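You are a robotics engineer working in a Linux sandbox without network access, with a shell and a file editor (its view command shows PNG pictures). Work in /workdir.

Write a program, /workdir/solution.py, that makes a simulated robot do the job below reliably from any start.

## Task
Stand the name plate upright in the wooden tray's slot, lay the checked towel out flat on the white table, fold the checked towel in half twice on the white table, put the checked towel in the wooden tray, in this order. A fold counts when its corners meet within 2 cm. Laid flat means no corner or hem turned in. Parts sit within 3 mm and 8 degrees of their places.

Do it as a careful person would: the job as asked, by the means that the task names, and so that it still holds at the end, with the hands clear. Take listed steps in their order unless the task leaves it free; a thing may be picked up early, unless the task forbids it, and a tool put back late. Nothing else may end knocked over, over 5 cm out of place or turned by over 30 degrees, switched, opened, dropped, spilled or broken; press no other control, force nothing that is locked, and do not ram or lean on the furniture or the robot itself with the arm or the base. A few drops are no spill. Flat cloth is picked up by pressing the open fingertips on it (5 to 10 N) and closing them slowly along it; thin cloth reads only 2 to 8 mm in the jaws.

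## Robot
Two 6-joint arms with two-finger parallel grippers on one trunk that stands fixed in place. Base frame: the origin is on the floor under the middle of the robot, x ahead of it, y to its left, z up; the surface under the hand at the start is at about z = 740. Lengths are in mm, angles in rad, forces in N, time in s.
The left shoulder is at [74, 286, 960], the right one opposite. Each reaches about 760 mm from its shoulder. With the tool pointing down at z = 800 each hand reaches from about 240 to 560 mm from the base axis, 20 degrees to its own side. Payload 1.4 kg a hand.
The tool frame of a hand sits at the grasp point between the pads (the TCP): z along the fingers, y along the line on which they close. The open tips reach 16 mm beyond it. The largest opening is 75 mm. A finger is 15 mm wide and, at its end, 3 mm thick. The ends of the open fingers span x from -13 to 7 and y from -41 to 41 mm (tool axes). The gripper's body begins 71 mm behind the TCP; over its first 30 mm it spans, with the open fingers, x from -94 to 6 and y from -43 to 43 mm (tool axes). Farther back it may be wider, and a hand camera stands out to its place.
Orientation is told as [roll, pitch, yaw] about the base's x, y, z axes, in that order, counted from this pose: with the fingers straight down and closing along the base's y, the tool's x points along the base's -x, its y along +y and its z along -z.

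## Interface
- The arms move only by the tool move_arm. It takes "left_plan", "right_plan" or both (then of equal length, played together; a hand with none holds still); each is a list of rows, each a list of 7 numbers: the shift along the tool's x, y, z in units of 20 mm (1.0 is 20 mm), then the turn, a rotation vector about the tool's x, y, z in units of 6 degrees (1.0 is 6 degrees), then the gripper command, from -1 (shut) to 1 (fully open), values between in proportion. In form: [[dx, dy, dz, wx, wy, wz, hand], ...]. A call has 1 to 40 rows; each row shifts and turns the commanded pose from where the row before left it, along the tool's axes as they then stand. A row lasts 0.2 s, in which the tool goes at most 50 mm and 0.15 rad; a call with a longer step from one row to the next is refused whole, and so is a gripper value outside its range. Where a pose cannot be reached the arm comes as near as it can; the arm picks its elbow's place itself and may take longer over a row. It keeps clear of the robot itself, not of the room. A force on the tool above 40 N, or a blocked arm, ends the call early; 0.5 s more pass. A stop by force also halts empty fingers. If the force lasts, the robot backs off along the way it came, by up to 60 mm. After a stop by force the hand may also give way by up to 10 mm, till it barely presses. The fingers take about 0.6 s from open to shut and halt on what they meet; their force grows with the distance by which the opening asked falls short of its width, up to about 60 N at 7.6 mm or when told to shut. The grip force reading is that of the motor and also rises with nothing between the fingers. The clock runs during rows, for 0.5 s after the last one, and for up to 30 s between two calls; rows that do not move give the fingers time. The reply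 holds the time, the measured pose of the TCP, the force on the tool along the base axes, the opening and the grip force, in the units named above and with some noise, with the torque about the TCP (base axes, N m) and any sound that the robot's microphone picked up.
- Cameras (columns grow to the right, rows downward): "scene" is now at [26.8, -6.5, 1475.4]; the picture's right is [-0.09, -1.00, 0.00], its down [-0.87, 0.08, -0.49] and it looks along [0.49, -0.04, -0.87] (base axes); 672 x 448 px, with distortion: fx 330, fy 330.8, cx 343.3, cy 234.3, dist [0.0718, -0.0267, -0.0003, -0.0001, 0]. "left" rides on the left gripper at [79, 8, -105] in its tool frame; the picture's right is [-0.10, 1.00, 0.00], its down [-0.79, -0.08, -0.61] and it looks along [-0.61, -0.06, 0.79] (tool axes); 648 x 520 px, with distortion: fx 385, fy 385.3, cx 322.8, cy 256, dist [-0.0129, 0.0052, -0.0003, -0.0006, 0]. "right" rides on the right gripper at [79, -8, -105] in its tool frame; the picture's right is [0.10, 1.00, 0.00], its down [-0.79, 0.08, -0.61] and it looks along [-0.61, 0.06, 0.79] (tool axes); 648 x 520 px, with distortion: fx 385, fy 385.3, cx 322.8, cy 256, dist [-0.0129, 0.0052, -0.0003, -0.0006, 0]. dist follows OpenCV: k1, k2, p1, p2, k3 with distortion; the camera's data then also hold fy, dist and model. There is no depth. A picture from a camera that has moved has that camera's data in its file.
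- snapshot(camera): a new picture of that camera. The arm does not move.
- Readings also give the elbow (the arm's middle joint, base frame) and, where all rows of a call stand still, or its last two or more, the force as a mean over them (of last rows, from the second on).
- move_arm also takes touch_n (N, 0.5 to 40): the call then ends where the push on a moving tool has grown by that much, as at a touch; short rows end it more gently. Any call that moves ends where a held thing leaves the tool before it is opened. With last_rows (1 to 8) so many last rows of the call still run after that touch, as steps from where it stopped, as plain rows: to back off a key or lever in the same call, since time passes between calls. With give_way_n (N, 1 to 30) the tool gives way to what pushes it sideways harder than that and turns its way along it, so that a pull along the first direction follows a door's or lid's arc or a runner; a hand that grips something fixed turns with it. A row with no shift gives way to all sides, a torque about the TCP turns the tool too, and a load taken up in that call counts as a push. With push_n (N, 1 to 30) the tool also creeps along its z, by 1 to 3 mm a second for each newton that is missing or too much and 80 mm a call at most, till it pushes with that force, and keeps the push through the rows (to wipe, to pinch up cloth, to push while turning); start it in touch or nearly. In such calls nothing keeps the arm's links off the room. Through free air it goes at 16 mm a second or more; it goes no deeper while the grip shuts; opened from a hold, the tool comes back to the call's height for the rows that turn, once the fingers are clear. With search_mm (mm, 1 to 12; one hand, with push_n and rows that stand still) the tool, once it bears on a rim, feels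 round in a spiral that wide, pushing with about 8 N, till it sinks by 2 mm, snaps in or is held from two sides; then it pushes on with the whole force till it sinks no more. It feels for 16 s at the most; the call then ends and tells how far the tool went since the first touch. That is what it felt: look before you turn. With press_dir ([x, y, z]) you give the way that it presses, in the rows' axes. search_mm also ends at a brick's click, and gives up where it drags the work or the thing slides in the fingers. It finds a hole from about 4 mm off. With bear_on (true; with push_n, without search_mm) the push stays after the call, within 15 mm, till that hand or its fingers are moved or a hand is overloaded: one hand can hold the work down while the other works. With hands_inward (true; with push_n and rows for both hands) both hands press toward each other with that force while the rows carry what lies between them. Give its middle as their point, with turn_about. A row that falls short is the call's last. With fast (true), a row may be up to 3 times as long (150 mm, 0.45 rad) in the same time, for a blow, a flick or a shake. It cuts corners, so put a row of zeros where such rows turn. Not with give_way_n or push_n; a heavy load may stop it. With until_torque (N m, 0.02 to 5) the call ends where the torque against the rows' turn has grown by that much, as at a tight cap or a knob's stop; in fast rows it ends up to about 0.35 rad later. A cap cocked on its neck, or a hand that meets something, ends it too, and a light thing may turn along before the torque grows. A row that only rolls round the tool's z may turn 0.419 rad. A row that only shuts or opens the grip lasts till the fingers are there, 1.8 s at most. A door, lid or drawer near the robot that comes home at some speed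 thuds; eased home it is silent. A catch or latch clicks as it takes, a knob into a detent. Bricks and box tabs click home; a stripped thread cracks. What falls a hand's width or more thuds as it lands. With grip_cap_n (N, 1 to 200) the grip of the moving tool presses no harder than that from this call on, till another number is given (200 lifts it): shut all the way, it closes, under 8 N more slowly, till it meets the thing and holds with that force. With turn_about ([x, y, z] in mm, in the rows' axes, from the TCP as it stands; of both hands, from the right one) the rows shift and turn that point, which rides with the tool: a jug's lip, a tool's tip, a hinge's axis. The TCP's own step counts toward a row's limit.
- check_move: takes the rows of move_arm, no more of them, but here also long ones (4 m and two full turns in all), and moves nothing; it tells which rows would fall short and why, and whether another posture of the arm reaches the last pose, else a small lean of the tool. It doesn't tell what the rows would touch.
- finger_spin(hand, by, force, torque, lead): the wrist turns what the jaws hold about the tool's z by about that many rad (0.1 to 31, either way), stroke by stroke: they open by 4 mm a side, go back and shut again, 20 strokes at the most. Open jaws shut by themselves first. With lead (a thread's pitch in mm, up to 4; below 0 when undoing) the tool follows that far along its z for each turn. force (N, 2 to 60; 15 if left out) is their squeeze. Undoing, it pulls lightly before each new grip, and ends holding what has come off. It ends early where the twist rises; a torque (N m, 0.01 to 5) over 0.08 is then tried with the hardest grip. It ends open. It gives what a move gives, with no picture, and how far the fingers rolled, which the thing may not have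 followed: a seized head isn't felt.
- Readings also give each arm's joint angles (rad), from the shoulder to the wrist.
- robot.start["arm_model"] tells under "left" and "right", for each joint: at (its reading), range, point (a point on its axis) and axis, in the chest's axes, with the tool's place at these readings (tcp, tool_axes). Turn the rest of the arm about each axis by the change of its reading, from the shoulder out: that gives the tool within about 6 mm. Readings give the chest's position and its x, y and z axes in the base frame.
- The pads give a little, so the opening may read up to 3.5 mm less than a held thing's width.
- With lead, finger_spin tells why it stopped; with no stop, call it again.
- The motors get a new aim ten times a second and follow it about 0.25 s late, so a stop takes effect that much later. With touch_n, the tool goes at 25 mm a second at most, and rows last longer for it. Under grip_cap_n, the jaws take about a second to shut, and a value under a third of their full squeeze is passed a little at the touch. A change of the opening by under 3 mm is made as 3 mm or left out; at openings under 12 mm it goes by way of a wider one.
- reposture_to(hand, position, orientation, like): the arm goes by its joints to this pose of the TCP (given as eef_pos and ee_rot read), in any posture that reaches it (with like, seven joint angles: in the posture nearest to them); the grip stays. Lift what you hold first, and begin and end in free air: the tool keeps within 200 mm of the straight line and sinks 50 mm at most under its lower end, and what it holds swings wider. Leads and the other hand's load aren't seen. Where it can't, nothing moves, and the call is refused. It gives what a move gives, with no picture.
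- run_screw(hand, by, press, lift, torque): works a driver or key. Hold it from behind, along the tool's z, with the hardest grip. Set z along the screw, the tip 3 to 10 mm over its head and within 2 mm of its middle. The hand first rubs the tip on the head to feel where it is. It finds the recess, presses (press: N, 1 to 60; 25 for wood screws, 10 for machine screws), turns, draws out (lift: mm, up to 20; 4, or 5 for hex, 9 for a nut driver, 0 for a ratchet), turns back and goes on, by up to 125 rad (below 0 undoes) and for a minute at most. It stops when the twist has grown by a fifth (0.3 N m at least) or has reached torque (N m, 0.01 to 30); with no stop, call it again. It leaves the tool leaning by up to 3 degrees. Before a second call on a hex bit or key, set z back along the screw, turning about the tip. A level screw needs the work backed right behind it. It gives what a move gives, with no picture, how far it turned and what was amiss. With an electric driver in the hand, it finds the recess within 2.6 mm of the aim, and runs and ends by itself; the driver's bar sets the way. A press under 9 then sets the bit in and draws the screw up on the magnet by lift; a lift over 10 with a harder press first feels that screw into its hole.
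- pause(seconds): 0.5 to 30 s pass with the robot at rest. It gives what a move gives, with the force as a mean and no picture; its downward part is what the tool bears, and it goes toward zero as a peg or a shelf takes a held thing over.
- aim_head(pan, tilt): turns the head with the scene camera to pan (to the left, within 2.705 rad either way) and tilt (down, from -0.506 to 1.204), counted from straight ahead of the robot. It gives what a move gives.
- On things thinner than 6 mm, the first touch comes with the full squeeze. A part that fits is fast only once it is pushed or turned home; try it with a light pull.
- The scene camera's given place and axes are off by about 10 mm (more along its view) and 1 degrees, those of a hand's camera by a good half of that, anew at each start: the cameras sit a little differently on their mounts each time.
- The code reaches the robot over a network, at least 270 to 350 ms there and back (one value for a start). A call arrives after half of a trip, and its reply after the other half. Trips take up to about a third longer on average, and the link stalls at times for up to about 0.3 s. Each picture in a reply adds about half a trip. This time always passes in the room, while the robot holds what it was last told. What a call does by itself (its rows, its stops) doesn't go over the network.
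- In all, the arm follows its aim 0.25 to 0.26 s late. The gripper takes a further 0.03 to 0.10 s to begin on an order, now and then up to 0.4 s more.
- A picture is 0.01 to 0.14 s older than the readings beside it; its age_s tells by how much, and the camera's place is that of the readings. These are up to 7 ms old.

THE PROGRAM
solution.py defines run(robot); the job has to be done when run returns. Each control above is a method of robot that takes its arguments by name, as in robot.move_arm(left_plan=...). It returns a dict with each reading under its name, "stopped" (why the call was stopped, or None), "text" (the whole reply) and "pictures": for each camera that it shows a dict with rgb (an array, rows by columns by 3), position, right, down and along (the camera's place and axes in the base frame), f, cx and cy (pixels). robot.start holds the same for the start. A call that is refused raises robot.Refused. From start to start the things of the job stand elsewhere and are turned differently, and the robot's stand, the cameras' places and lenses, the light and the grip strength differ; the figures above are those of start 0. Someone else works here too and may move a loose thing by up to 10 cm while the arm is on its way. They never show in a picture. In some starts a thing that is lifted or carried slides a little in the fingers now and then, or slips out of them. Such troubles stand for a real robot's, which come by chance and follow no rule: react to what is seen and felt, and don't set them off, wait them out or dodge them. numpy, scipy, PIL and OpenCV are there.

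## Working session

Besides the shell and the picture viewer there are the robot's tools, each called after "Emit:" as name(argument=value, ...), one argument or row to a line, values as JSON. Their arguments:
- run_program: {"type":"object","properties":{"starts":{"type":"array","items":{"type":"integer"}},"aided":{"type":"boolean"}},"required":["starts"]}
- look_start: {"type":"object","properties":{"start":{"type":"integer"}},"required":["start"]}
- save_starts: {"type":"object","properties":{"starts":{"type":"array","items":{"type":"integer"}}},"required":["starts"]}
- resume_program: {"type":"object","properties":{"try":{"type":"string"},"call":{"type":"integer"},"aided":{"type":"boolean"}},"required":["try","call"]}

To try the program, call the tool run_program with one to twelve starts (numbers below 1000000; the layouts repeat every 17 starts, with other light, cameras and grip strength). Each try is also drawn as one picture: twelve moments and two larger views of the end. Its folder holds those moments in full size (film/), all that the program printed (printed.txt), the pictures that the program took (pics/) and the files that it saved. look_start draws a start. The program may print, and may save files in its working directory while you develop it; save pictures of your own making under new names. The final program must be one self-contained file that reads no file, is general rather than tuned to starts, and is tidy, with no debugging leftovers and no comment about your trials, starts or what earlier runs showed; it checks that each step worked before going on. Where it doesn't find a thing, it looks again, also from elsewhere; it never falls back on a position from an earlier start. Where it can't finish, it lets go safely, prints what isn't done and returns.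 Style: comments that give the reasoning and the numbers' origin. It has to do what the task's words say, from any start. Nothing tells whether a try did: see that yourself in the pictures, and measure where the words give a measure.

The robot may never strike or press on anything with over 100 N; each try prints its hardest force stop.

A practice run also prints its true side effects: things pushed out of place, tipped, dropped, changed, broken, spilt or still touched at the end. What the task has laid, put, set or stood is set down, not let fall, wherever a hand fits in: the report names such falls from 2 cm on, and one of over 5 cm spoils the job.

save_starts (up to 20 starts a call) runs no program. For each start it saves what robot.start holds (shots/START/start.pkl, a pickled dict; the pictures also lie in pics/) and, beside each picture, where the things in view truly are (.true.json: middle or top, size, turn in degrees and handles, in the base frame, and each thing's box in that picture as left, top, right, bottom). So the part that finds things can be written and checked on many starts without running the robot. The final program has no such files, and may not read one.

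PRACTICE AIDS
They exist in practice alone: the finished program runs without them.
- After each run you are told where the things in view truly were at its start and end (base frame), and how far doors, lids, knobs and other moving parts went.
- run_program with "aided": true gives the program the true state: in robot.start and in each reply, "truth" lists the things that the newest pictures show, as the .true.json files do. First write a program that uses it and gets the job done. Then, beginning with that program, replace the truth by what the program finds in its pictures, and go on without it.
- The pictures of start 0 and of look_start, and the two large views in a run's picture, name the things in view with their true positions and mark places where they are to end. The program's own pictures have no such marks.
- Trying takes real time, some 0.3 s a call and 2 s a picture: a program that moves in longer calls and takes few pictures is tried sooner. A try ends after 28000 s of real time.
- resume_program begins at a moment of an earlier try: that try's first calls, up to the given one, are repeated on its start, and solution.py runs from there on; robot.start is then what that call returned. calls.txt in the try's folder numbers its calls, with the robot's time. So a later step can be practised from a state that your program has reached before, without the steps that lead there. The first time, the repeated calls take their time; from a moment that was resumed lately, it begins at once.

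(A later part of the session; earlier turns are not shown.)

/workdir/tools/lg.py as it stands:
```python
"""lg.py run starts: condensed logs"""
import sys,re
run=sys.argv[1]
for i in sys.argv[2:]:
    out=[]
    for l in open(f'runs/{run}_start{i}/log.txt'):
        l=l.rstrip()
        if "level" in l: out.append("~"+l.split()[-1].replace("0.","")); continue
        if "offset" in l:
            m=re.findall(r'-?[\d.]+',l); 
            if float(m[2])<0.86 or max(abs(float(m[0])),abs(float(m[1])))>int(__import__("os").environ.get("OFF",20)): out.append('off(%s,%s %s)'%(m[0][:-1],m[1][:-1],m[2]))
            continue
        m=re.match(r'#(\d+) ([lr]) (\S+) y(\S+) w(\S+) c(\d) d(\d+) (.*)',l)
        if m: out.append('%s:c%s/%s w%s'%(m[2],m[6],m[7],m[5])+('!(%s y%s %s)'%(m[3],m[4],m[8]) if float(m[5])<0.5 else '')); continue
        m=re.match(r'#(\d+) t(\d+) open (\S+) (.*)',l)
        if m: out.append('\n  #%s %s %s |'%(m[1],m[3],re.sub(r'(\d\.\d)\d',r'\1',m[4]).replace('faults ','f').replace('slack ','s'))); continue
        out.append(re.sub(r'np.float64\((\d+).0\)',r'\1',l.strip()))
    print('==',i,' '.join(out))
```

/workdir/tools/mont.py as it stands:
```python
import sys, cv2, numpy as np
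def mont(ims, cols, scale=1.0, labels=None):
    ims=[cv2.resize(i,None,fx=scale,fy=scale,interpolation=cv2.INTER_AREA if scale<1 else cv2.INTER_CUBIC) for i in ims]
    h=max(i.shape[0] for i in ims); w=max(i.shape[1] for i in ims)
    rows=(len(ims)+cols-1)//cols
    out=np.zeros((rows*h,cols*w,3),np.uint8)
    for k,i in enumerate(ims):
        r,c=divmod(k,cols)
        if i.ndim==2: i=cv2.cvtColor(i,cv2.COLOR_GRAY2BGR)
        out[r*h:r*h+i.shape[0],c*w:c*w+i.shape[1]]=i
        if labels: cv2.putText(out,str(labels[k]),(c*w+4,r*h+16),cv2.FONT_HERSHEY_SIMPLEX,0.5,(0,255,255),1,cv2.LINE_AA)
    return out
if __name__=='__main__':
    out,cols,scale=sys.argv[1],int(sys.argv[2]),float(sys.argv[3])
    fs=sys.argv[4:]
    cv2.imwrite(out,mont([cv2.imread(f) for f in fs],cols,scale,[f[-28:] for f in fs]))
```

```bash
cd /workdir && cat src/d_towel.py src/dev.py
```

```text
# ---------------------------------------------------------------- seeing the table and the towel

TABLE_SIZE = vec(590, 1070)       # as measured, like the towel's size
CHECK = 20.0                      # the towel is 22 by 16 checks
TOWEL = vec(440, 320)
CLOTH_Z = TABLE_Z + 1.5
RES = 2.0                         # mm a pixel in top views, about the scene camera's resolution


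def level_grid(low, high):
    x, y = np.meshgrid(np.arange(low[0], high[0], RES), np.arange(low[1], high[1], RES), indexing="ij")
    return np.stack([x, y, np.full_like(x, CLOTH_Z)], -1)


def find_table(view, tray):
    """The table top's (low, high) corners. It stands square to the robot, so each edge is a line with a
    gradient nearly all along it. The stand hides the near edge, which follows from the depth."""
    grid = level_grid((200, -1100), (1100, 1100))
    x, y = grid[:, 0, 0], grid[0, :, 1]
    red, yellow = view.hues(0.5)
    layers = [sample(image, view.project(grid)) for image in (np.log(view.rgb[..., 1] + np.float32(10)), 3 * red, 3 * yellow)]

    def edges(axis, part):
        slopes = [ndimage.gaussian_filter(layer, np.roll((2, 6), axis), order=np.roll((1, 0), axis)) for layer in layers]
        return np.percentile(np.linalg.norm(slopes, axis=0)[part], 20, axis=1 - axis)

    back = edges(0, np.s_[:, np.abs(y - tray[1] + np.sign(tray[1]) * 250) < 300]) * (np.abs(x - tray[0] - 300) < 180)
    far = x[np.argmax(back > 0.7 * back.max())]
    sides = edges(1, (x > far - 400) & (x < far - 15))
    pairs = sides * np.interp(y + TABLE_SIZE[1], y, ndimage.maximum_filter1d(sides, 21), right=0)
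    right = y[np.argmax(pairs * (np.abs(y + TABLE_SIZE[1] / 2 - tray[1]) < TABLE_SIZE[1] / 2 - 70))]
    return vec(far - TABLE_SIZE[0], right), vec(far, right + TABLE_SIZE[1])


class Top:
    """The table from above, in units of the towel's red ink; the white checks look like the table."""

    def __init__(self, view, table, tray):
        self.low = table[0] - 30
        grid = level_grid(self.low, table[1] + 30)
        self.points, pixels = grid[..., :2], view.project(grid)
        behind = view.on_level(pixels, RIM_Z + 30)
        on_tray = [(np.abs(into(tray, p)) < TRAY_HALF + (25, 8)).all(-1) for p in (grid, behind)]
        self.seen = (view.inside(pixels, 2) & (sample(view.hidden().astype(np.float32), pixels) < 0.5) &
                     (sample(view.rgb[..., 0], pixels) > 28) & ~on_tray[0] & ~on_tray[1] &
                     ((self.points > table[0] - 5) & (self.points < table[1] + 5)).all(-1))
        red = sample(view.hues(0.5)[0], pixels)
        # Against the table, log(R/G) measures 0.27 more on pink checks and 0.93 more on red ones.
        ink = np.interp(red - np.percentile(red[self.seen], 20), (0.03, 0.27, 0.5, 0.93), (0, 1, 1.5, 2))
        self.ink = (ink * self.seen).astype(np.float32)
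        self.cloth = self.outline()

    def outline(self):
        """The patch that holds the most red checks, with the white ones filled in."""
        inked = cv2.morphologyEx((self.ink > 0.7).astype(np.uint8), cv2.MORPH_OPEN, np.ones((3, 3), np.uint8))
        closed = cv2.morphologyEx(inked, cv2.MORPH_CLOSE, cv2.getStructuringElement(cv2.MORPH_ELLIPSE, (21, 21)))
        labels, _ = ndimage.label(ndimage.binary_fill_holes(closed))
        reds = np.bincount(labels.ravel(), ((self.ink > 1.6) & (labels > 0)).ravel())
        return (labels == reds.argmax()) & (reds.max() > 100)

    def share(self):
        return self.cloth.sum() * RES ** 2 / TOWEL.prod()

    def at(self, points, image=None):
        image = self.ink if image is None else image.astype(np.float32)
        return sample(image, ((points - self.low) / RES)[..., ::-1])

    def inner(self, depth):
        """The points that lie at least that deep inside the outline."""
        return self.points[cv2.distanceTransform(self.cloth.astype(np.uint8), cv2.DIST_L2, 5) * RES >= depth]

    def bare(self, clearance):
        """The points with nothing but table that far round them."""
        free = (self.seen & ~self.cloth).astype(np.uint8)
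        return self.points[cv2.distanceTransform(free, cv2.DIST_L2, 5) * RES >= clearance]

    def offset(self, other, point, guess, radius, reach):
        """Where the cloth that lies round point here lies in the other view: the shift, within reach of
        guess, and how alike the two then look (0 to 1)."""
        half, more = int(radius / RES), int(reach / RES)
        patch, window = (point + cells((-n, -n), (n + 1, n + 1)) * RES for n in (half, half + more))
        ours, weight = self.at(patch), self.at(patch, self.seen) * (np.linalg.norm(patch - point, axis=-1) < radius)
        theirs, seen = other.at(window + guess), other.at(window + guess, other.seen)
        sums = [cv2.matchTemplate(np.float32(a * seen), np.float32(b * weight), cv2.TM_CCORR)
                for a, b in ((theirs, ours), (theirs ** 2, 1), (1, ours ** 2))]
        likeness = sums[0] / np.sqrt(np.maximum(sums[1] * sums[2], 1.0))
        best = np.array(np.unravel_index(likeness.argmax(), likeness.shape))
        print("   offset", guess + (best - more) * RES, "%.2f" % likeness.max(), radius)
        return guess + (best - more) * RES, likeness.max()

    def within(self, tip, reach):
        """The point that lies deepest in the outline within reach of tip: at a corner, on its bisector."""
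        depth = cv2.distanceTransform(self.cloth.astype(np.uint8), cv2.DIST_L2, 5)
        depth[np.linalg.norm(self.points - tip, axis=-1) > reach] = 0
        return self.points.reshape(-1, 2)[depth.argmax()] if depth.max() > 0 else tip

    def end(self, worth):
        """The point of the towel for which worth, a function of points, is highest."""
        points = self.inner(1)
        return points[np.argmax(worth(points))]

    def reds(self):
        """The middles of the red checks."""
        smooth = ndimage.gaussian_filter(self.ink, 4 / RES)
        peaks = self.points[(smooth == ndimage.maximum_filter(smooth, 9)) & (smooth > 1.35) & self.cloth]
        around = np.mgrid[-14:15:2, -14:15:2].reshape(2, -1).T
        around = around[np.linalg.norm(around, axis=1) < 15]
        for _ in range(3):
            weights = np.clip(self.at(peaks[:, None] + around) - 1.2, 1e-3, 0.5)
            peaks = peaks + weights @ around / weights.sum(1, keepdims=True)
        return peaks

    def sheets(self, reds=None):
        """The open parts of the towel, the largest first. Each starts from two red checks, if possible with a third at a right angle."""
        reds = self.reds() if reds is None else reds
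        z = as_complex(reds)
        seeds, found, used = [], [], set()
        for i, j in zip(*np.nonzero(np.abs(np.abs(z - z[:, None]) - 2 * CHECK) < 5)):
            step = z[j] - z[i]
            seeds.append((abs(abs(step) - 2 * CHECK) + min(np.abs(z - z[i] - 1j * step).min(), 8), i, np.angle(step)))
        for _, i, angle in sorted(seeds):
            if i not in used:
                found.append(Sheet(self, reds, i, angle))
                used.update(found[-1].members)
        found.sort(key=lambda sheet: -len(sheet.members))
        return [sheet for k, sheet in enumerate(found)
                if all(np.isin(sheet.members, larger.members).mean() < 0.5 for larger in found[:k])]


def as_complex(points):
    return np.asarray(points, float) @ (1, 1j)


def cells(low, high):
    return np.mgrid[low[0]:high[0], low[1]:high[1]].transpose(1, 2, 0)


def on_towel(points):
    return ((points > 0) & (points < TOWEL)).all(-1)


def worst(errors):
    return np.sqrt(np.mean(np.sort(errors)[..., -3:] ** 2, -1))


Corner = namedtuple("Corner", "flaw frame")       # frame: (x, y, yaw), with the cloth in its first quadrant
CORNERS = [vec(x * TOWEL[0], y * TOWEL[1], k * np.pi / 2) for k, (x, y) in enumerate(((0, 0), (1, 0), (1, 1), (0, 1)))]
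ROUND_CORNER = (cells((-1, -1), (3, 3)).reshape(-1, 2) + 0.5) * CHECK      # 3 by 3 checks and the table next to them
CLEAN = 0.36        # a corner that lies flat has a flaw of 0.05 to 0.3, one with a check missing over 0.55


class Sheet:
    """An open part of the towel, followed from red check to red check. Places on the cloth are
    counted in mm from corner 0, with x along a long hem."""

    def __init__(self, top, reds, seed, angle):
        self.top, self.turn = top, np.exp(1j * angle)
        self.members, self.on_cloth, self.on_table = [seed], np.zeros((1, 2)), reds[[seed]]
        steps = 2 * CHECK * np.array([(1, 0), (0, 1), (-1, 0), (0, -1)])
        while True:
            nexts, joined = np.unique((self.on_cloth[:, None] + steps).reshape(-1, 2), axis=0, return_counts=True)
            misses = as_complex(reds) - as_complex(self.place(nexts))[:, None]
            back = as_complex(self.on_table)[np.linalg.norm(nexts[:, None] - self.on_cloth, axis=-1).argmin(1)]
            misses /= np.exp(1j * np.angle(back - as_complex(self.place(nexts)) + 1e-9))[:, None]
            # A ridge brings the next check nearer, but hardly takes it aside.
            gaps = np.hypot(misses.real / np.where(misses.real > 0, 2.5, 1), misses.imag) / np.minimum(joined, 1.5)[:, None]
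            gaps[:, self.members] = gaps[np.isin(as_complex(nexts), as_complex(self.on_cloth))] = np.inf
            fits = gaps.min(1) < min(gaps.min() + 1.5, 5.5)       # the surest ones first
            if not fits.any():
                break
            self.members += list(gaps.argmin(1)[fits])
            self.on_cloth, self.on_table = np.vstack([self.on_cloth, nexts[fits]]), reds[self.members]
        self.find_hems()
        self.corners = [Corner(worst(self.errors(out_of(corner, ROUND_CORNER), ROUND_CORNER.min(1) > 0)),
                               self.frames(corner[:2]) + (0, 0, corner[2])) for corner in CORNERS]

    def frames(self, points):
        """Where these places of the cloth lie and how it is turned there: a rigid fit to the checks near each."""
        m, z, q = as_complex(self.on_cloth), as_complex(self.on_table), as_complex(points)[..., None]
        squares = np.abs(q - m) ** 2
        wide, close = (np.exp((squares.min(-1, keepdims=True) - squares) / (2 * s * s)) for s in (70, 25))
        wide, close = wide / wide.sum(-1, keepdims=True), close / close.sum(-1, keepdims=True)
        turn = (wide * (z - (wide @ z)[..., None]) * np.conj(m - (wide @ m)[..., None])).sum(-1) + 20 * self.turn
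        place = close @ z + turn / np.abs(turn) * (q[..., 0] - close @ m)
        return np.stack([place.real, place.imag, np.angle(turn)], -1)

    def place(self, points):
        return self.frames(points)[..., :2]

    def pattern(self, points):
        """Two sets of stripes add up to 0 (white), 1 (pink) or 2 (red)."""
        return (np.abs(wrap(points - self.on_cloth[0], 2 * CHECK)) < CHECK / 2).sum(-1)

    def find_hems(self):
        """Lays the towel's rectangle at the place that looks most like a corner and takes in most checks."""
        options = []
        for turn in np.arange(4) * np.pi / 2:
            tips = (self.on_cloth[:, None] - out_of(vec(0, 0, turn), (cells((0, 0), (2, 2)) + 0.5) * CHECK).reshape(-1, 2))
            tips = tips.reshape(-1, 2)
            flaws = worst(self.errors(tips[:, None] + out_of(vec(0, 0, turn), ROUND_CORNER), ROUND_CORNER.min(1) > 0))
            for k in np.argsort(flaws)[:4]:
                for frame in (np.r_[tips[k], turn], np.r_[out_of(np.r_[tips[k], turn], (TOWEL[1], 0)), turn + np.pi / 2]):
                    options.append((on_towel(into(frame, self.on_cloth)).sum() - 30 * min(flaws[k], 0.5) - flaws[k], frame))
        frame = max(options, key=lambda option: option[0])[1]
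        self.on_cloth, self.turn = into(frame, self.on_cloth).round(), self.turn * np.exp(1j * frame[2])

    def errors(self, points, inside):
        """How far the ink at these places is from the expected one; a check that is missing is off by 1 or 2."""
        places = self.place(points)
        return np.where(self.top.at(places, self.top.seen) > 0.5,
                        np.abs(self.top.at(places) - self.pattern(points) * inside), 0.6)

    def faults(self):
        """For each of the towel's checks, whether it is not where it belongs."""
        checks = (cells((0, 0), np.int32(TOWEL / CHECK)) + 0.5) * CHECK
        return self.errors(checks, 1) > 0.6

    def scale(self):
        """How large a mm of flat cloth shows, along and across: the camera's calibration leaves about 2 percent."""
        steps, runs = self.on_cloth[:, None] - self.on_cloth, np.linalg.norm(self.on_table[:, None] - self.on_table, axis=-1)
        return vec(*(np.median(np.r_[runs[(steps == step).all(-1)] / (2 * CHECK), 1.0]) for step in 2 * CHECK * np.eye(2)))

    def slack(self):
        """By how much the shortest of the four hems is too short: ridges take that up."""
        tips = np.array([corner.frame[:2] for corner in self.corners])
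        return float(np.max(np.tile(TOWEL * self.scale(), 2) - np.linalg.norm(np.roll(tips, -1, 0) - tips, axis=1)))

    def white_corner(self):
        return int(np.argmin([self.pattern(out_of(corner, (CHECK / 2, CHECK / 2))) for corner in CORNERS]))

    def nicked(self, k, close, shift):
        """Whether a close view lacks ink at the tip of corner k, against the same piece of each hem two checks on."""
        tip, shares = cells((2, -4), (16, 5)).reshape(-1, 2) * 2 + 1.0, []
        for order in (1, -1):
            pieces = (out_of(CORNERS[k], (tip + (on, 0))[:, ::order]) for on in (0, 2 * CHECK))
            ours, usual = (close.at(self.place(piece) + shift).sum() for piece in pieces)
            shares.append(ours / max(usual, 10))
        print("   nick", k, "%.2f %.2f" % tuple(shares))
        return np.mean(shares) < 0.6

    def outline(self):
        """The frame (x, y, yaw) in the middle of all that shows ink, and its size along and across the checks."""
        frame = self.frames(self.on_cloth.mean(0))
        points = into(frame, self.top.points[self.top.cloth & (self.top.ink > 0.6)])
        low, high = np.percentile(points, (0.2, 99.8), axis=0)
        return np.r_[out_of(frame, (low + high) / 2), frame[2]], (high - low + RES) / self.scale()


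# ---- development aids
import time as _time, pickle as _pickle
np.set_printoptions(precision=1, suppress=True, linewidth=220)
rad = np.radians
import builtins as _b
say = _b.print
if __name__ == '<run_path>':
    def print(*a, **k):
        with open('log.txt', 'a') as f: _b.print(*a, **k, file=f)


class Spy:
    def __init__(self, robot, verbose=True):
        self._r = robot; self.start = robot.start; self.Refused = robot.Refused; self.n = 0; self.truth = robot.start.get('truth'); self.v = verbose
        self.log = []
        self.last = robot.start

    def __getattr__(self, name):
        f = getattr(self._r, name)
        def call(**k):
            t0 = _time.time()
            r = f(**k); self.n += 1
            if r.get('truth'): self.truth = r['truth']
            if 'left_eef_pos' in r: self.last = r
            if name == 'snapshot':
                rec = dict(pic=r['pictures'][k['camera']], truth=r.get('truth'), cam=k['camera'], state={a: b for a, b in self.last.items() if a not in ('pictures', 'text', 'truth', 'arm_model')})
                rec['pic'] = dict(rec['pic']); rec['png'] = cv2.imencode('.png', rec['pic'].pop('rgb')[:, :, ::-1])[1].tobytes()
                _pickle.dump(rec, open('s%03d_%s.pkl' % (self.n, k['camera']), 'wb'))
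                if self.v: print('#%d snap %s' % (self.n, k['camera']))
            elif name == 'move_arm' and self.v:
                s = ''
                for h in HANDS:
                    if h + '_plan' in k:
                        s += ' %s n%d p%s r%s F%s w%.1f g%.0f' % (h[0], len(k[h + '_plan']), np.array(r[h + '_eef_pos']), np.degrees(r[h + '_ee_rot']), np.array(r[h + '_wrist_force']), r[h + '_grip_width'], r[h + '_grip_force'])
                extra = [l for l in r['text'].split('\n') if not l.startswith(('stopped', 'time', 'left_', 'right_', 'left joints', 'right joints', 'chest', 'head'))]
                print('#%d t%.1f%s %s %s real %.1f' % (self.n, r['time'], s, (r['stopped'] or '')[:90], extra or '', _time.time() - t0))
            return r
        return call

    def thing(self, name):
        for t in self.truth or []:
            if t['name'] == name: return t


def dev_pinch(body, h, pose, felt=(0, 0, 0, 0)):
    t = body.robot.thing('checked towel'); p = pose[0] + TIP * pose[1][:, 2]
    d = np.linalg.norm(np.array(t['own_corners'])[:, :2] - p[:2], axis=1) if t else np.zeros(1)
    print('#%d %s %d,%d y%d w%.1f c%d d%.0f r%.1f M%.2f z%.0f F%.0f' % (body.robot.n, h[0], p[0], p[1], np.degrees(wrap(heading(pose[1][:, 1]) - np.pi / 2)), body.width(h), d.argmin(), d.min(), *felt))


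def dev_state(body, sheets):
    t = body.robot.thing('checked towel'); s = sheets[0] if sheets else None
    print('#%d t%.0f open %s' % (body.robot.n, body.now['time'], t and t['lies_open']), [len(x.members) for x in sheets[:3]],
          s and '%s faults %d slack %.0f' % (' '.join('%.2f' % c.flaw for c in s.corners), s.faults().sum(), s.slack()))
    if body.now['time'] > LIMIT: raise Trouble('time')


def dev_fold(body, frame, seen, sheet):
    t = body.robot.thing('checked towel'); c = np.array(t['own_corners']) if t else np.zeros((4, 3))
    print('#%d t%.0f FOLD' % (body.robot.n, body.now['time']), frame[:2].round(), np.degrees(frame[2]).round(), seen.round(), sheet and len(sheet.members), 'true',
          ' '.join('%d,%d,%d' % (*into(frame, q), q[2] - 741) for q in c), 'gaps', [int(norm(c[a] - c[b])) for a, b in ((0, 1), (2, 3), (0, 3), (1, 2), (0, 2), (1, 3))])


LIMIT = 1e9


def resumed(robot, cal):
    r = Spy(robot, False); s = Station.__new__(Station); b = s.body = Body.__new__(Body); s.robot = b.robot = r
    b.now = r.pause(seconds=0.5); A = np.array
    b.arm = {h: Arm(ARM_MODEL[h], A(b.now["chest position"], float)) for h in HANDS}
    for h in HANDS: b.arm[h].error = A(cal['error'][h])
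    b.grip = {h: 1.0 if b.width(h) > 60 else opening(b.width(h)) if b.width(h) > 8 else -1.0 for h in HANDS}
    b.told = {h: b.reading(h) for h in HANDS}
    b.mount = {c: A(m) for c, m in cal['mount'].items()}; b.seat = {h: (A(p), A(R)) for h, (p, R) in cal['seat'].items()}
    s.tray, s.table, s.near = A(cal['tray']), tuple(A(cal['table'])), 'right'
    save_cal(s)
    return r, s


def save_cal(s):
    _pickle.dump((s.tray, s.body.mount, {h: s.body.arm[h].error for h in HANDS}, s.table), open('cal.pkl', 'wb'))


def blame(e):
    import traceback
    print(type(e).__name__, ' '.join('%s:%d' % (x.name, x.lineno) for x in traceback.extract_tb(e.__traceback__)[1:]), e)


ARM_MODEL = {'left': {'at': [0.77405, 0.30491, 0.0, 1.56032, 1.27357, 1.57446, 0.77004], 'range': [[-2.58309, 3.01942], [-1.53589, 2.05949], [0.0, 0.0], [0.03491, 3.05433], [-1.53589, 1.53589], [0.03491, 3.10669], [-2.05949, 2.05949]], 'point': [[60.0, 300.0, -40.9], [74.3, 286.0, 0.0], [74.3, 286.0, 0.0], [131.0, 230.6, 251.8], [311.1, 54.5, 238.1], [339.5, 26.8, 164.2], [311.4, 54.4, 128.8]], 'axis': [[0.0, 0.0, -1.0], [0.6991, 0.715, 0.0], [0.0, 0.0, 0.0], [0.6991, 0.715, 0.0], [0.6991, 0.715, 0.0], [0.715, -0.6991, 0.0028], [-0.0046, -0.0007, 1.0]], 'slides': [False, False, False, False, False, False, False], 'tcp': [268.0, 54.7, -2.4], 'tool_axes': [[-1.0, 0.004, -0.0046], [0.004, 1.0, 0.0007], [0.0046, 0.0007, -1.0]]}, 'right': {'at': [0.46565, 0.14364, 0.0, 1.60727, 1.38876, 1.56661, 0.46408], 'range': [[-2.58309, 3.01942], [-1.53589, 2.05949], [0.0, 0.0], [0.03491, 3.05433], [-1.53589, 1.53589], [0.03491, 3.10669], [-2.05949, 2.05949]], 'point': [[60.0, -300.0, -40.9], [77.9, -291.0, 0.0], [77.9, -291.0, 0.0], [111.6, -274.0, 261.3], [336.6, -161.0, 276.4], [372.0, -143.2, 202.5], [336.7, -160.8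, 167.1]], 'axis': [[0.0, 0.0, 1.0], [-0.4491, 0.8935, 0.0], [0.0, 0.0, 0.0], [-0.4491, 0.8935, 0.0], [-0.4491, 0.8935, 0.0], [-0.8935, -0.4491, -0.0021], [0.0, 0.0046, -1.0]], 'slides': [False, False, False, False, False, False, False], 'tcp': [292.7, -160.2, 36.1], 'tool_axes': [[-1.0, -0.0016, 0.0], [-0.0016, 1.0, 0.0046], [0.0, 0.0046, -1.0]]}}
```

```bash
cd /workdir && cat src/j_job.py; cat exp.py | tail -30; cat tmp/e.py
```

```text
# ---------------------------------------------------------------- the robot at the table

PRESS = 16.0               # the soft arm turns this overtravel into the 5 to 10 N that a pinch needs
HEAD_TILT = 1.05           # with the head straight, the scene camera then sees the whole table


class Station:
    """The robot with calibrated cameras, and where the tray stands."""

    def __init__(self, robot):
        self.robot, self.body = robot, Body(robot)
        self.tray = self.table = self.near = self.surveyed = None

    def park(self, hands=HANDS):
        """Beside the table's near corners the arms hide nothing from the scene camera."""
        goals = {h: (vec(250, SIDE[h] * 520, 980), tool_down(SIDE[h] * np.pi / 4)) for h in hands}
        goals = {h: goal for h, goal in goals.items() if norm(self.body.aim(h)[0] - goal[0]) > 15}
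        if goals:
            self.body.move(goals, step=45, by_joints=True)

    def hand_view(self, hand, tip, yaw, lean=0.0):
        pose = self.body.arm[hand].reach(tip, np.radians(yaw), np.radians(lean))
        if pose is None:
            return None
        self.body.move({hand: pose}, step=45, by_joints=True, grip=1.0)
        return self.body.look(hand)

    def head_view(self, pan=0.0):
        self.robot.aim_head(pan=float(pan), tilt=HEAD_TILT)
        return self.body.look("scene")

    def find_tray(self):
        """With the head straight first, then turned to either side."""
        for pan in (0.0, -0.6, 0.6, -0.3):
            view = self.head_view(pan)
            tray = tray_pose(view)
            if tray is not None:
                return tray, view
        raise Trouble("the wooden tray is not to be seen")

    def survey(self):
        """Shows the tray to all three cameras and calibrates them on it. Turning the head brings the
        tray to the part of the scene picture where the towel will be."""
        self.park()
        for _ in range(3):
            tray, first = self.find_tray()
            x, y, side = tray[0], tray[1], np.sign(tray[1])
            self.near = "left" if side > 0 else "right"
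            far = OTHER[self.near]
            views = [first] + [self.head_view(heading(tray) + side * turn) for turn in (-0.1, 0.45)]
            self.robot.aim_head(pan=0.0, tilt=HEAD_TILT)
            views += [self.hand_view(far, vec(min(x - 110, 380), side * min(abs(y) - 340, 40), 880), 0),   # for the fingertips
                      self.hand_view(far, vec(min(x - 130, 370), side * min(abs(y) - 170, 130), 1020), side * 50, 10),
                      self.hand_view(far, vec(min(x - 20, 450), side * min(abs(y) - 220, 130), 980), side * 90, 15)]
            self.park([far])
            views += [self.hand_view(self.near, vec(x - 110, y - side * 300, 880), -side * 10),
                      self.hand_view(self.near, vec(x - 80, y - side * 50, 930), side * 90),
                      self.hand_view(self.near, vec(x - 130, y, 840), 0, -15),
                      self.hand_view(self.near, vec(x - 130, y, 950), 0)]
            self.park([self.near])
            if norm((self.find_tray()[0] - tray) * (1, 1, 150)) > 5:
                continue                                    # it was moved meanwhile
            self.surveyed = [view for view in views if view is not None], tray
            self.tray, agreeing = calibrate(self.body, *self.surveyed)
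            if len(agreeing) >= 6 and len(set(agreeing)) == 3:
                self.table = find_table(self.body.correct(first), self.tray)
                return
        raise Trouble("the cameras do not agree on the tray")

    def look_at_table(self, holding=()):
        """The table from above, with the free hands out of the way. The tray may have been moved."""
        self.park([hand for hand in HANDS if hand not in holding])
        view = self.body.look("scene")
        tray = None if holding else tray_pose(view)
        if tray is not None:
            self.tray = tray
        return Top(view, self.table, self.tray)

    def feel_table(self):
        """A pinch needs both fingertips level within a degree, which the cameras alone don't give. So
        each hand bears on the bare table with one fingertip and then the other, in two directions."""
        body, touches = self.body, []
        for hand in HANDS:
            base = body.arm[hand].base[:2]
            for _ in range(3):
                spots = self.look_at_table().bare(70)
                spots = spots[(np.linalg.norm(spots - base, axis=1) < 450) & (spots[:, 0] > 280)]
                if not len(spots):
                    break
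                spot = spots[np.linalg.norm(spots - vec(420, SIDE[hand] * 150), axis=1).argmin()]
                felt = []
                for yaw in (0.0, -SIDE[hand] * np.pi / 2):
                    for side in (-1, 1):
                        R = tool_down(yaw, 0.0, side * np.radians(-5))
                        p = at_height(spot, TABLE_Z) - TIP * R[:, 2]
                        if side < 0:
                            body.move({hand: (p + 45 * UP, R)}, by_joints=True, grip=1.0)
                        body.move({hand: [(p + 12 * UP, R)] * (side < 0) + [(p - PRESS * UP, R)]}, step=9, rest=2)
                        felt.append((hand, side, body.reading(hand)))
                    body.move({hand: (p + 60 * UP, R)}, step=20)
                if np.linalg.norm(self.look_at_table().bare(50) - spot, axis=1).min() < 5:    # and it still is bare
                    touches += felt
                    break
        calibrate(body, *self.surveyed, touches)

    def clear(self, hand, poses, grip):
        """Whether the arm passes these poses without meeting a limit or the robot's stand."""
        if min(self.body.arm[hand].margin(*pose) for pose in poses) < 0.1:
            return False
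        rows, (p0, R0) = [], self.body.told[hand]
        for p, R in (self.body.arm[hand].read(*pose) for pose in poses):
            rows.append([float(v) for v in np.r_[R0.T @ (p - p0) / ROW_MM, rotvec(R0.T @ R) / ROW_RAD, grip]])
            p0, R0 = p, R
        return "fall short" not in self.robot.check_move(**{hand + "_plan": rows})["text"]


# ---------------------------------------------------------------- step 1: the name plate

SURE = 0.55                # the lettering scores 0.7 to 0.9, other things under 0.4
PAD = vec(-3, 0, 8)        # the middle of the pads' last 16 mm, tool axes
PLATE_GRIP = vec(0, 0, 16)     # 12 mm under the top edge: the fingertips stay above the slot's box
SPARE = vec(3, 0, 0)           # room for the last corrections


class PlateWork:
    """The plate is held by its two narrow edges: so the hand gets to it even under the stand's
    overhang, and its camera sees the plate's foot and the slot together."""

    def __init__(self, station):
        self.station, self.body, self.hand = station, station.body, station.near

    def run(self):
        plate = None
        for _ in range(5):
            held, plate = self.pick_up(plate or self.search()), None
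            if held is None:
                continue
            if abs(held[1][0, 2]) > np.sin(np.radians(19)):
                plate = self.stand_down(held)       # the camera sees it edge-on: take it anew in the open
            elif self.insert(held):
                return
        raise Trouble("the name plate does not stand in its slot")

    def search(self):
        """Looks along the strip before the tray, then along the rest of the table."""
        x, y, side = self.station.tray[0], self.station.tray[1], SIDE[self.hand]
        for back, aside in ((110, 110), (110, 20), (110, -70), (150, 60), (150, -30), (60, 200), (150, 200),
                            (110, -160), (0, 110), (0, 200), (110, 300), (0, 300), (110, 400), (0, 400)):
            view = self.station.hand_view(self.hand, vec(max(x - back, 270), y - side * aside, 865), side * 90)
            score, plate = (0, None) if view is None else Lettering(view).find()
            if score > SURE:
                facing_ahead = self.body.arm[self.hand].reach(self.body.tip(self.hand) + 10 * UP, 0.0, -0.2)
                self.body.move({self.hand: facing_ahead}, by_joints=True)
                return plate
        raise Trouble("the name plate is not to be seen")

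    def pose_at(self, plate, lean, away, up):
        """The grasp pose with that lean (degrees), shifted away from the robot and up; None if the
        arm can't get there."""
        yaw = wrap(heading(plate[1][:, 1]) - self.station.tray[2], np.pi) + self.station.tray[2]
        R = tool_down(yaw, np.radians(lean))
        p = plate[0] + plate[1] @ PLATE_GRIP - R @ PAD + vec(away, 0, up)
        way = [p + vec(50, 0, 30), p - 30 * R[:, 2] - SPARE, p - SPARE]
        return (p, R) if self.station.clear(self.hand, [(point, R) for point in way], 1.0) else None

    def look_closely(self, plate):
        """From the robot's side or, where the stand is in the way, from behind."""
        for option in ((-15, 10, 37), (-39, 64, 30), (0, 0, 38)):
            pose = self.pose_at(plate, *option)
            if pose is not None:
                way = [(pose[0] + (40, 0, 20), pose[1])] if norm(self.body.aim(self.hand)[0] - pose[0]) > 70 else []
                self.body.move({self.hand: way + [pose]}, step=30, by_joints=True, rest=1)
                score, seen = Lettering(self.body.look(self.hand)).find()
                print("hover %.2f" % score, seen and seen[0] - plate[0])
                if score > SURE:
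                    return seen
        return None

    def shift(self, by, **options):
        p, R = self.body.aim(self.hand)
        self.body.move({self.hand: (p + by, R)}, **options)

    def pick_up(self, plate):
        """Returns the plate's pose in tool axes, or None if it isn't in the hand."""
        body, hand = self.body, self.hand
        for _ in range(3):                          # till two looks agree: the plate may be moved meanwhile
            before, plate = plate, self.look_closely(plate)
            if plate is None:
                self.shift(vec(40, 0, 25))
                return None
            if norm(plate[0] - before[0]) < 10:
                break
        # Leaning the hand away from the robot, and taking the plate lower, keeps it clear of the stand.
        options = (-15, 0, 0), (-15, 4, 0), (-33, 0, -8), (-39, 4, -16), (-5, 0, 0), (10, 0, 0)
        poses = (self.pose_at(plate, *option) for option in options)
        p, R = next((pose for pose in poses if pose is not None), (None, None))
        if p is None:
            raise Trouble("the name plate is out of reach")
        body.approach(hand, (p, R), -R[:, 2], (36, 27, 0))
        body.jaws([hand], opening(2 * PLATE_HALF[0] - 10), rows=8)
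        body.jaws([hand], -1.0, rows=1, rest=1)
        p, R = body.pose(hand)
        held = R.T @ (plate[0] - p) * (1, 0, 1), R.T @ plate[1]
        if not self.holding():
            body.jaws([hand], 1.0)
        self.shift(-42 * R[:, 2], step=12)
        if not self.holding():
            self.shift(vec(40, 0, 20))
            return None
        return held

    def holding(self):
        return abs(self.body.width(self.hand) - 2 * PLATE_HALF[0] + 1.5) < 4

    def carry_pose(self, held, foot, yaw):
        """The hand's pose that holds the plate upright across yaw, with its foot's middle at foot."""
        across = heading((self.body.pose(self.hand)[1] @ held[1])[:, 1])
        R = rot(UP * (across + wrap(yaw - across, np.pi) - np.pi / 2)) @ held[1].T
        return foot + PLATE_HALF[2] * UP - R @ held[0], R

    def let_go(self):
        """Stops pressing, opens, and draws the fingers out along their length."""
        (p, R), (aim, _) = self.body.pose(self.hand), self.body.aim(self.hand)
        self.shift((p - aim) * (1, 1, 0.7))
        self.body.jaws([self.hand], 1.0)
        self.shift(-45 * R[:, 2], step=15)

    def stand_down(self, held):
        """Stands the plate on the table in front of the slot and returns its pose."""
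        tray = self.station.tray
        foot = np.r_[out_of(tray, (BOX_X - 38, 0)), TABLE_Z]
        goal = self.carry_pose(held, foot, tray[2])
        self.body.move({self.hand: (goal[0] + 38 * UP, goal[1])}, step=15)
        self.body.approach(self.hand, goal, UP, (12, 6, -7))
        self.let_go()
        return standing_plate(*foot[:2], tray[2] - np.pi / 2)

    def sight(self, held):
        """Holds the plate just behind the slot, where one picture shows both: the camera's errors then
        cancel. Returns the plate's pose in the hand and the slot's, or None for the slot."""
        body, hand, tray = self.body, self.hand, self.station.tray
        mouth = np.r_[out_of(tray, (BOX_X, 0)), BOX_Z]
        for behind in (36, 44):
            body.move({hand: self.carry_pose(held, mouth + behind * along(tray[2]) + 14 * UP, tray[2])}, step=20, rest=1)
            view = body.look(hand)
            p, R = view.tool
            plate, slot = find_held_plate(view, (p + R @ held[0], R @ held[1])), find_slot(view, tray)
            print("slot", slot and (slot[0] - mouth, np.degrees(slot[1] - tray[2]).round(1)), "plate", plate and (R.T @ (plate[0] - p) - held[0], np.degrees(rotvec(held[1].T @ R.T @ plate[1]))))
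            if plate is not None:
                held = R.T @ (plate[0] - p), R.T @ plate[1]
                if slot is not None:
                    break
        return held, slot

    def enter(self, held, slot):
        """Lowers the plate into the slot; True if it is in. From 9 mm on it can't topple any more,
        and pulling it out askew could lift the light tray."""
        body, hand = self.body, self.hand
        goal = self.carry_pose(held, *slot)
        body.move({hand: (goal[0] + 17 * UP, goal[1])}, step=12)
        body.approach(hand, goal, UP, (12, 8, 4))
        print("off", body.pose(hand)[0] - goal[0])

        def depth():
            return goal[0][2] - body.pose(hand)[0][2]

        # The soft arm turns 8 mm of overtravel into about 4 N: light enough to slide the foot about on the rim.
        self.shift(-12 * UP, step=3, rest=1)
        p, R = body.aim(hand)
        print("depth %.1f" % depth())
        for aside in (0, 3.5, -3.5):
            if depth() < 4:
                sweep = [(p + rot(UP * slot[1]) @ vec(ahead, aside, 0), R) for ahead in (-5, 5, 0)]
                body.move({hand: sweep}, step=1.2, rest=1)
                print("sweep %.1f" % depth())
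        if depth() >= 4:
            self.shift(-(SLOT_DEPTH - 2) * UP, step=4, rest=1)
        print("in %.1f" % depth())
        return depth() > 9

    def insert(self, held):
        body, hand = self.body, self.hand
        for _ in range(5):
            held, slot = self.sight(held)
            if not self.holding():
                return False
            if slot is None:                          # the tray has been moved
                self.shift(80 * UP)
                self.station.park([hand])
                self.station.tray = self.station.find_tray()[0]
                body.move({hand: self.carry_pose(held, at_height(self.station.tray, 880) - (110, 0, 0),
                                                 self.station.tray[2])}, by_joints=True)
            elif self.enter(held, slot):
                self.let_go()
                return self.seated(slot)
            else:
                body.move({hand: self.carry_pose(held, slot[0] + 16 * UP, slot[1])}, step=8)
        raise Trouble("the name plate does not go into the slot")

    def seated(self, slot):
        """The lettering must show where it is when the plate stands on the slot's floor."""
        def pose_of(x, y, yaw):
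            return vec(x, y, slot[0][2] - SLOT_DEPTH + PLATE_HALF[2]), rot(UP * yaw)

        lettering = Lettering(self.body.look(self.hand))
        score, plate = lettering.refine(pose_of, np.r_[slot[0][:2], slot[1] - np.pi / 2])
        print("seated %.2f" % score, plate[0] - slot[0])
        return score > SURE and norm((plate[0] - slot[0])[:2]) < 6
CAL = {'tray': [455.158391, -423.000231, -0.021004], 'table': [[168.0, -596.0], [758.0, 474.0]], 'mount': {'scene': [0.875199, 4.933708, 3.363532, 0.030185, 0.015086, 0.011161], 'left': [-0.280244, 0.087632, 16.861557, 0.005486, -0.003777, -0.001522], 'right': [-3.604439, -8.184784, -4.674625, 0.008654, -0.011203, -0.008952]}, 'error': {'left': [-0.017077, -0.005362, 0.007494, -0.010486, 0.001354, 0.00801], 'right': [-0.004887, 0.00596, -0.00546, 0.058902, -0.010843, 0.053149]}, 'seat': {'left': ([78.991149, 7.159716, -104.668461], [[-0.097067, -0.787021, -0.609242], [0.995278, -0.076307, -0.059998], [0.000731, -0.612189, 0.790711]]), 'right': ([79.191902, -8.327498, -105.728546], [[0.098436, -0.787802, -0.608012], [0.995143, 0.078082, 0.059941], [0.000253, -0.610959, 0.791662]])}}
def run(robot):
    r,s=resumed(robot,CAL); f=Folding(s)
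    try: f.run(); say('done',s.body.now['time'])
    except Exception as e: blame(e); say('not done', repr(e)); f.put_down()
LIMIT=480
def run(robot):
    r,s=resumed(robot,CAL); f=Folding(s)
    try: f.run(); say('done',s.body.now['time'])
    except Exception as e: blame(e); say('not done', repr(e)); f.put_down()
LIMIT=480
```

View /workdir/runs/051_start16/film.png

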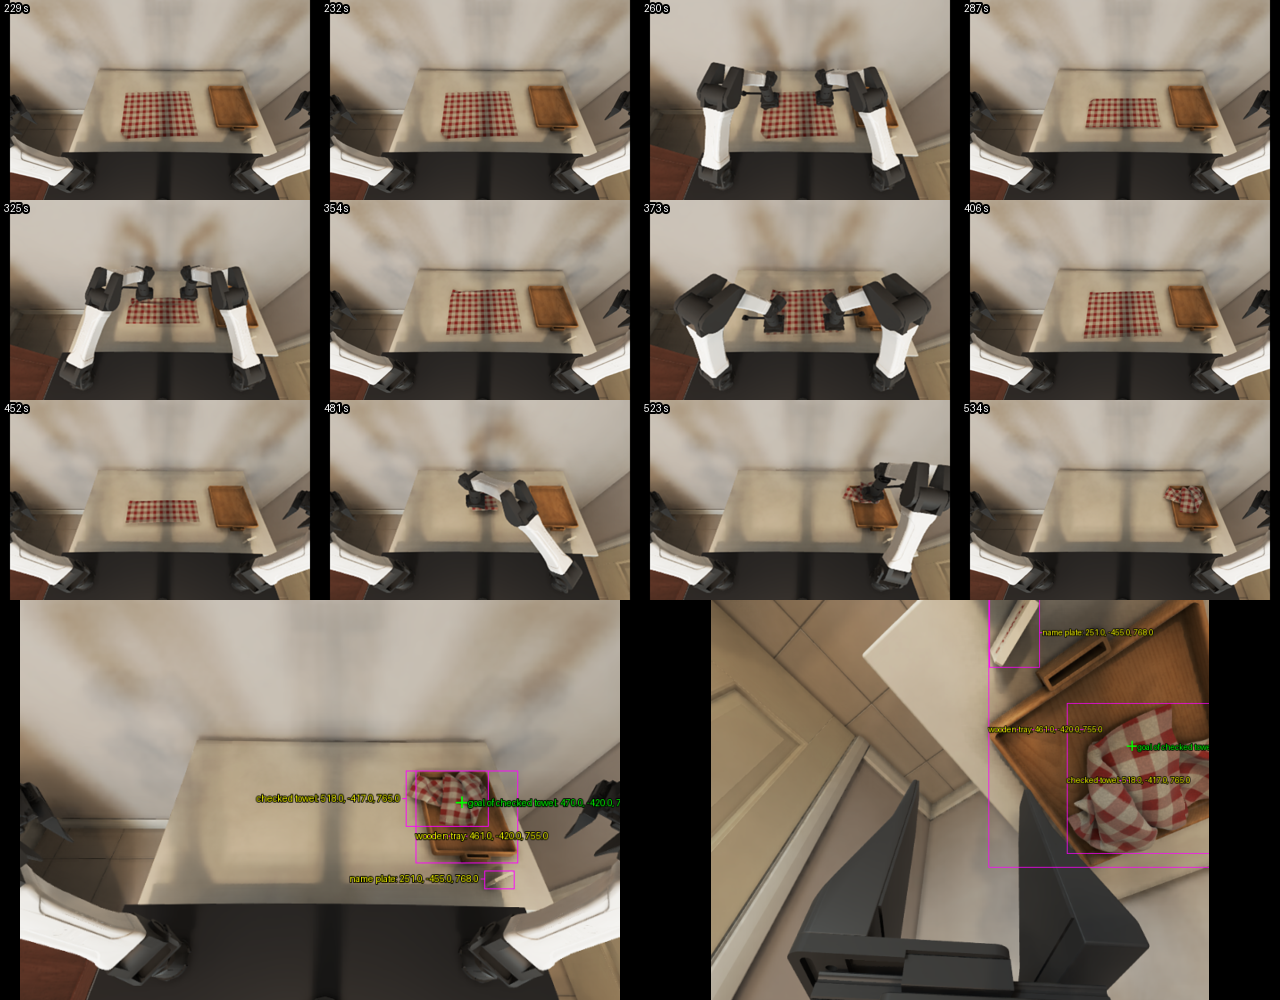

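```bash
cd /workdir && ls runs/051_start16/ && OFF=0 python tools/lg.py 051 16 | tail -60; cat tools/pk.py
```

```text
cal.pkl
calls.txt
film
film.png
log.txt
pics
printed.txt
s002_scene.pkl
s004_left.pkl
s006_left.pkl
s010_left.pkl
s012_left.pkl
s013_right.pkl
s015_left.pkl
s016_right.pkl
s030_scene.pkl
s032_left.pkl
s034_left.pkl
s038_left.pkl
s040_left.pkl
s041_right.pkl
s043_left.pkl
s044_right.pkl
s060_scene.pkl
s062_right.pkl
s064_right.pkl
s066_left.pkl
s067_right.pkl
s069_left.pkl
s070_right.pkl
s086_scene.pkl
s088_right.pkl
s090_right.pkl
s092_left.pkl
s093_right.pkl
s095_left.pkl
s096_right.pkl
s111_scene.pkl
s113_right.pkl
s115_right.pkl
s127_scene.pkl
s129_right.pkl
s131_right.pkl
s144_scene.pkl
solution.py
== 16 
  #2 0.99 [87] 1.1 0.0 0.1 0.0 f1 s1 | off(-6,4 0.98) off(-6,6 0.99) nick 0 0.24 0.14 off(-6,4 0.98) nick 0 0.27 0.15 turn over 0 -1 off(-6,10 0.97) off(-2,14 0.96) off(0,8 0.98) off(-4,16 0.97) ~13 ~-12 ~07 ~-02 l:c2/99 w2.0 r:c1/111 w2.3 span 424 lag 14 
  #30 0.65 [21] 0.1 1.0 1.7 1.4 f102 s2 | off(-6,8 0.97) off(0,6 0.98) nick 1 0.09 0.16 off(2,6 0.97) nick 1 0.32 0.58 off(-4,8 0.96) off(-2,16 0.96) off(2,6 0.97) off(-2,14 0.97) ~14 ~-15 ~12 ~-11 ~-04 ~05 l:c3/59 w2.3 r:c1/29 w2.3 span 373 lag 17 
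  #60 0.97 [85] 0.0 0.1 0.1 0.3 f6 s7 | off(-2,8 0.98) off(-2,8 0.98) nick 1 0.99 0.88 insets [14, 14, 14, 224] off(-8,12 0.98) off(-2,10 0.97) off(-2,8 0.98) off(-6,12 0.98) ~26 ~-21 ~19 ~04 ~-04 l:c2/19 w2.3 r:c1/22 w2.3 span 424 lag 16 
  #86 1.0 [88] 0.1 0.1 0.1 0.1 f0 s2 | off(-2,8 0.98) off(-2,8 0.98) nick 1 1.12 1.07 off(-6,10 0.97) off(0,12 0.97) off(-2,8 0.98) off(-4,12 0.98) ~15 ~-09 ~12 ~-03 ~-01 l:c3/134 w2.0 r:c1/123 w2.6 span 424 lag 14 #111 t452 FOLD [429.  -7.] 90.0 [436. 160.] 44 true -206,-84,2 -204,-81,0 230,-67,0 218,-68,19 gaps [4, 22, 425, 435, 437, 423] off(-4,14 0.94) off(-4,16 0.97) ~06 r:c3/202 w3.2 #127 t492 FOLD [452. -17.] -176.0 [222. 169.] 24 true -114,-91,0 -119,-80,1 -110,-78,0 -65,-54,0 gaps [11, 50, 60, 9, 13, 60] off(-8,20 0.89) off(-14,20 0.90) ~-09 ~03 r:c3/151 w2.0 #144 t534 FOLD [ 454. -424.] -1.0 [0. 0.] None true 145,38,34 75,-31,6 80,160,0 101,32,7 gaps [102, 130, 51, 192, 142, 68]
import sys,pickle,glob,cv2,numpy as np
sys.path.insert(0,'/workdir/tools')
from mont import mont
def load(f):
    r=pickle.load(open(f,'rb')); r['pic']['rgb']=cv2.imdecode(np.frombuffer(r['png'],np.uint8),1)[:,:,::-1].copy(); return r
def thing(r,name):
    for t in r['truth'] or []:
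        if t['name']==name: return t
if __name__=='__main__':
    out,cols,scale=sys.argv[1],int(sys.argv[2]),float(sys.argv[3]); fs=sys.argv[4:]
    cv2.imwrite(out,mont([load(f)['pic']['rgb'][:,:,::-1].copy() for f in fs],cols,scale,[f[5:][-34:-4] for f in fs]))
```

```bash
cd /workdir && D=runs/051_start16; python tools/pk.py tmp/v.png 3 0.8 $D/s034_left.pkl $D/s038_left.pkl $D/s111_scene.pkl $D/s115_right.pkl $D/s127_scene.pkl $D/s131_right.pkl; cat tools/zoom.py tools/big.py tools/off.py
```

```text
"""zoom.py out cols run:start:call:corner ... : close-ups round a true corner"""
import sys; sys.path.insert(0,'/workdir/tools')
from off import *
out,cols=sys.argv[1],int(sys.argv[2]); ims=[]; cache={}; res=0.8; H=100
for a in sys.argv[3:]:
    run,i,k,n=a.split(':'); i=int(i); k=int(k); n=int(n)
    if (run,i) not in cache: cache[run,i]=tried(run,i)
    b,vs,t=cache[run,i]; v=vs[k]; tw=thing(v.rec,'checked towel'); tc=np.array(tw['own_corners'])
    c=at_height(tc[n]+0.08*(tc.mean(0)-tc[n]),741.5); im=plane(v,c,vec(0,-1,0),vec(-1,0,0),H,H,res)
    im=np.clip(im*(215/np.percentile(im.max(2),90)),0,255).astype(np.uint8)
    q=tc[n]; z=q[2]; q=v.on_level(v.project(q),741.5)-c; q=(int((H-q[1])/res),int((H-q[0])/res))
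    cv2.circle(im,q,2,(255,0,0),-1); cv2.putText(im,'%d'%(z-741),(q[0]+4,q[1]+12),0,0.4,(255,0,0),1)
    cv2.putText(im,'%s %s'%(a,v.camera),(3,13),0,0.45,(0,0,0),1,cv2.LINE_AA); ims.append(im)
cv2.imwrite(out,mont(ims,cols))
"""big.py out res cols run:start:call ... : top views centred on the towel"""
import sys; sys.path.insert(0,'/workdir/tools')
from off import *
out,res,cols=sys.argv[1],float(sys.argv[2]),int(sys.argv[3]); ims=[]; cache={}
for a in sys.argv[4:]:
    run,i,k=a.split(':'); i=int(i); k=int(k)
    if (run,i) not in cache: cache[run,i]=tried(run,i)
    b,vs,t=cache[run,i]; k=k if k>=0 else [n for n,v in vs.items() if v.camera=='scene'][k]; v=vs[k]; tw=thing(v.rec,'checked towel'); tc=np.array(tw['own_corners'])
    c=at_height((tc.min(0)+tc.max(0))/2,741.5); im=plane(v,c,vec(0,-1,0),vec(-1,0,0),260,200,res)
    im=np.clip(im*(215/np.percentile(im.max(2),90)),0,255).astype(np.uint8)
    for q in tc:
        z=q[2]; q=v.on_level(v.project(q),741.5)-c; q=(int((260-q[1])/res),int((200-q[0])/res))
        cv2.circle(im,q,2,(255,0,0),-1); cv2.putText(im,'%d'%(z-741),(q[0]+4,q[1]+12),0,0.4,(255,0,0),1)
    cv2.putText(im,'%s:%d #%d %s'%(run,i,k,tw['lies_open']),(3,13),0,0.45,(0,0,0),1,cv2.LINE_AA); ims.append(im)
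cv2.imwrite(out,mont(ims,cols))
"""offline helpers: the program's namespace and a Body without a robot"""
import sys,glob,pickle,types; sys.path.insert(0,'/workdir/tools')
from pk import load,thing
from mont import mont
src=''.join(open(f).read() for f in sorted(glob.glob('/workdir/src/[a-z]_*.py')))
exec(compile(src,'sol','exec'),globals())
np.set_printoptions(precision=1,suppress=True,linewidth=220)
def body(i=0):
    return Body(types.SimpleNamespace(start=pickle.load(open(f'/workdir/shots/{i%17}/start.pkl','rb'))))
def views(b,pat):
    rs=[load(f) for f in sorted(glob.glob(pat))]
    vs=[b.correct(View(r['pic'],r['cam'])) for r in rs]
    for v,r in zip(vs,rs):
        v.rec=r
        if v.camera in HANDS: v.opening=r['state'].get(v.camera+'_grip_width',75)
    return vs
def dots(v,uv,col=(0,255,0),im=None,r=1):
    im=v.rgb[:,:,::-1].copy() if im is None else im
    for p in np.reshape(uv,(-1,2)): cv2.circle(im,(int(p[0]*8),int(p[1]*8)),r*8,col,-1,cv2.LINE_AA,3)
    return im
def calibrated(i,run='024'):
    cal=pickle.load(open('/workdir/tmp/cal.pkl','rb')); b=body(i); t,b.mount,e=cal[i]
    for h in HANDS: b.arm[h].error=e[h]
    vs=views(b,f'/workdir/runs/{run}_start{i}/s*.pkl')
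    for h in HANDS: b.fingers[h]=find_fingers([v for v in vs[:9] if v.camera==h])[1]
    return b,[b.correct(v) for v in vs],t
def plane(v,o,a,c,ha,hc,res):
    A,C=np.meshgrid(np.arange(-ha,ha+1e-6,res),np.arange(-hc,hc+1e-6,res))
    uv=v.project(o+A[...,None]*a+C[...,None]*c).astype(np.float32)
    return cv2.remap(v.rgb[:,:,::-1].copy(),uv[...,0],uv[...,1],cv2.INTER_CUBIC)
def tried(run,i):
    b=body(i); d=f'/workdir/runs/{run}_start{i}'; t,b.mount,e,*rest=pickle.load(open(d+'/cal.pkl','rb')); b.table=rest[0] if rest else None
    for h in HANDS: b.arm[h].error=e[h]
    vs=views(b,d+'/s*.pkl')
    return b,dict(zip([int(f.split('/s')[-1][:3]) for f in sorted(glob.glob(d+'/s*.pkl'))],vs)),t
```

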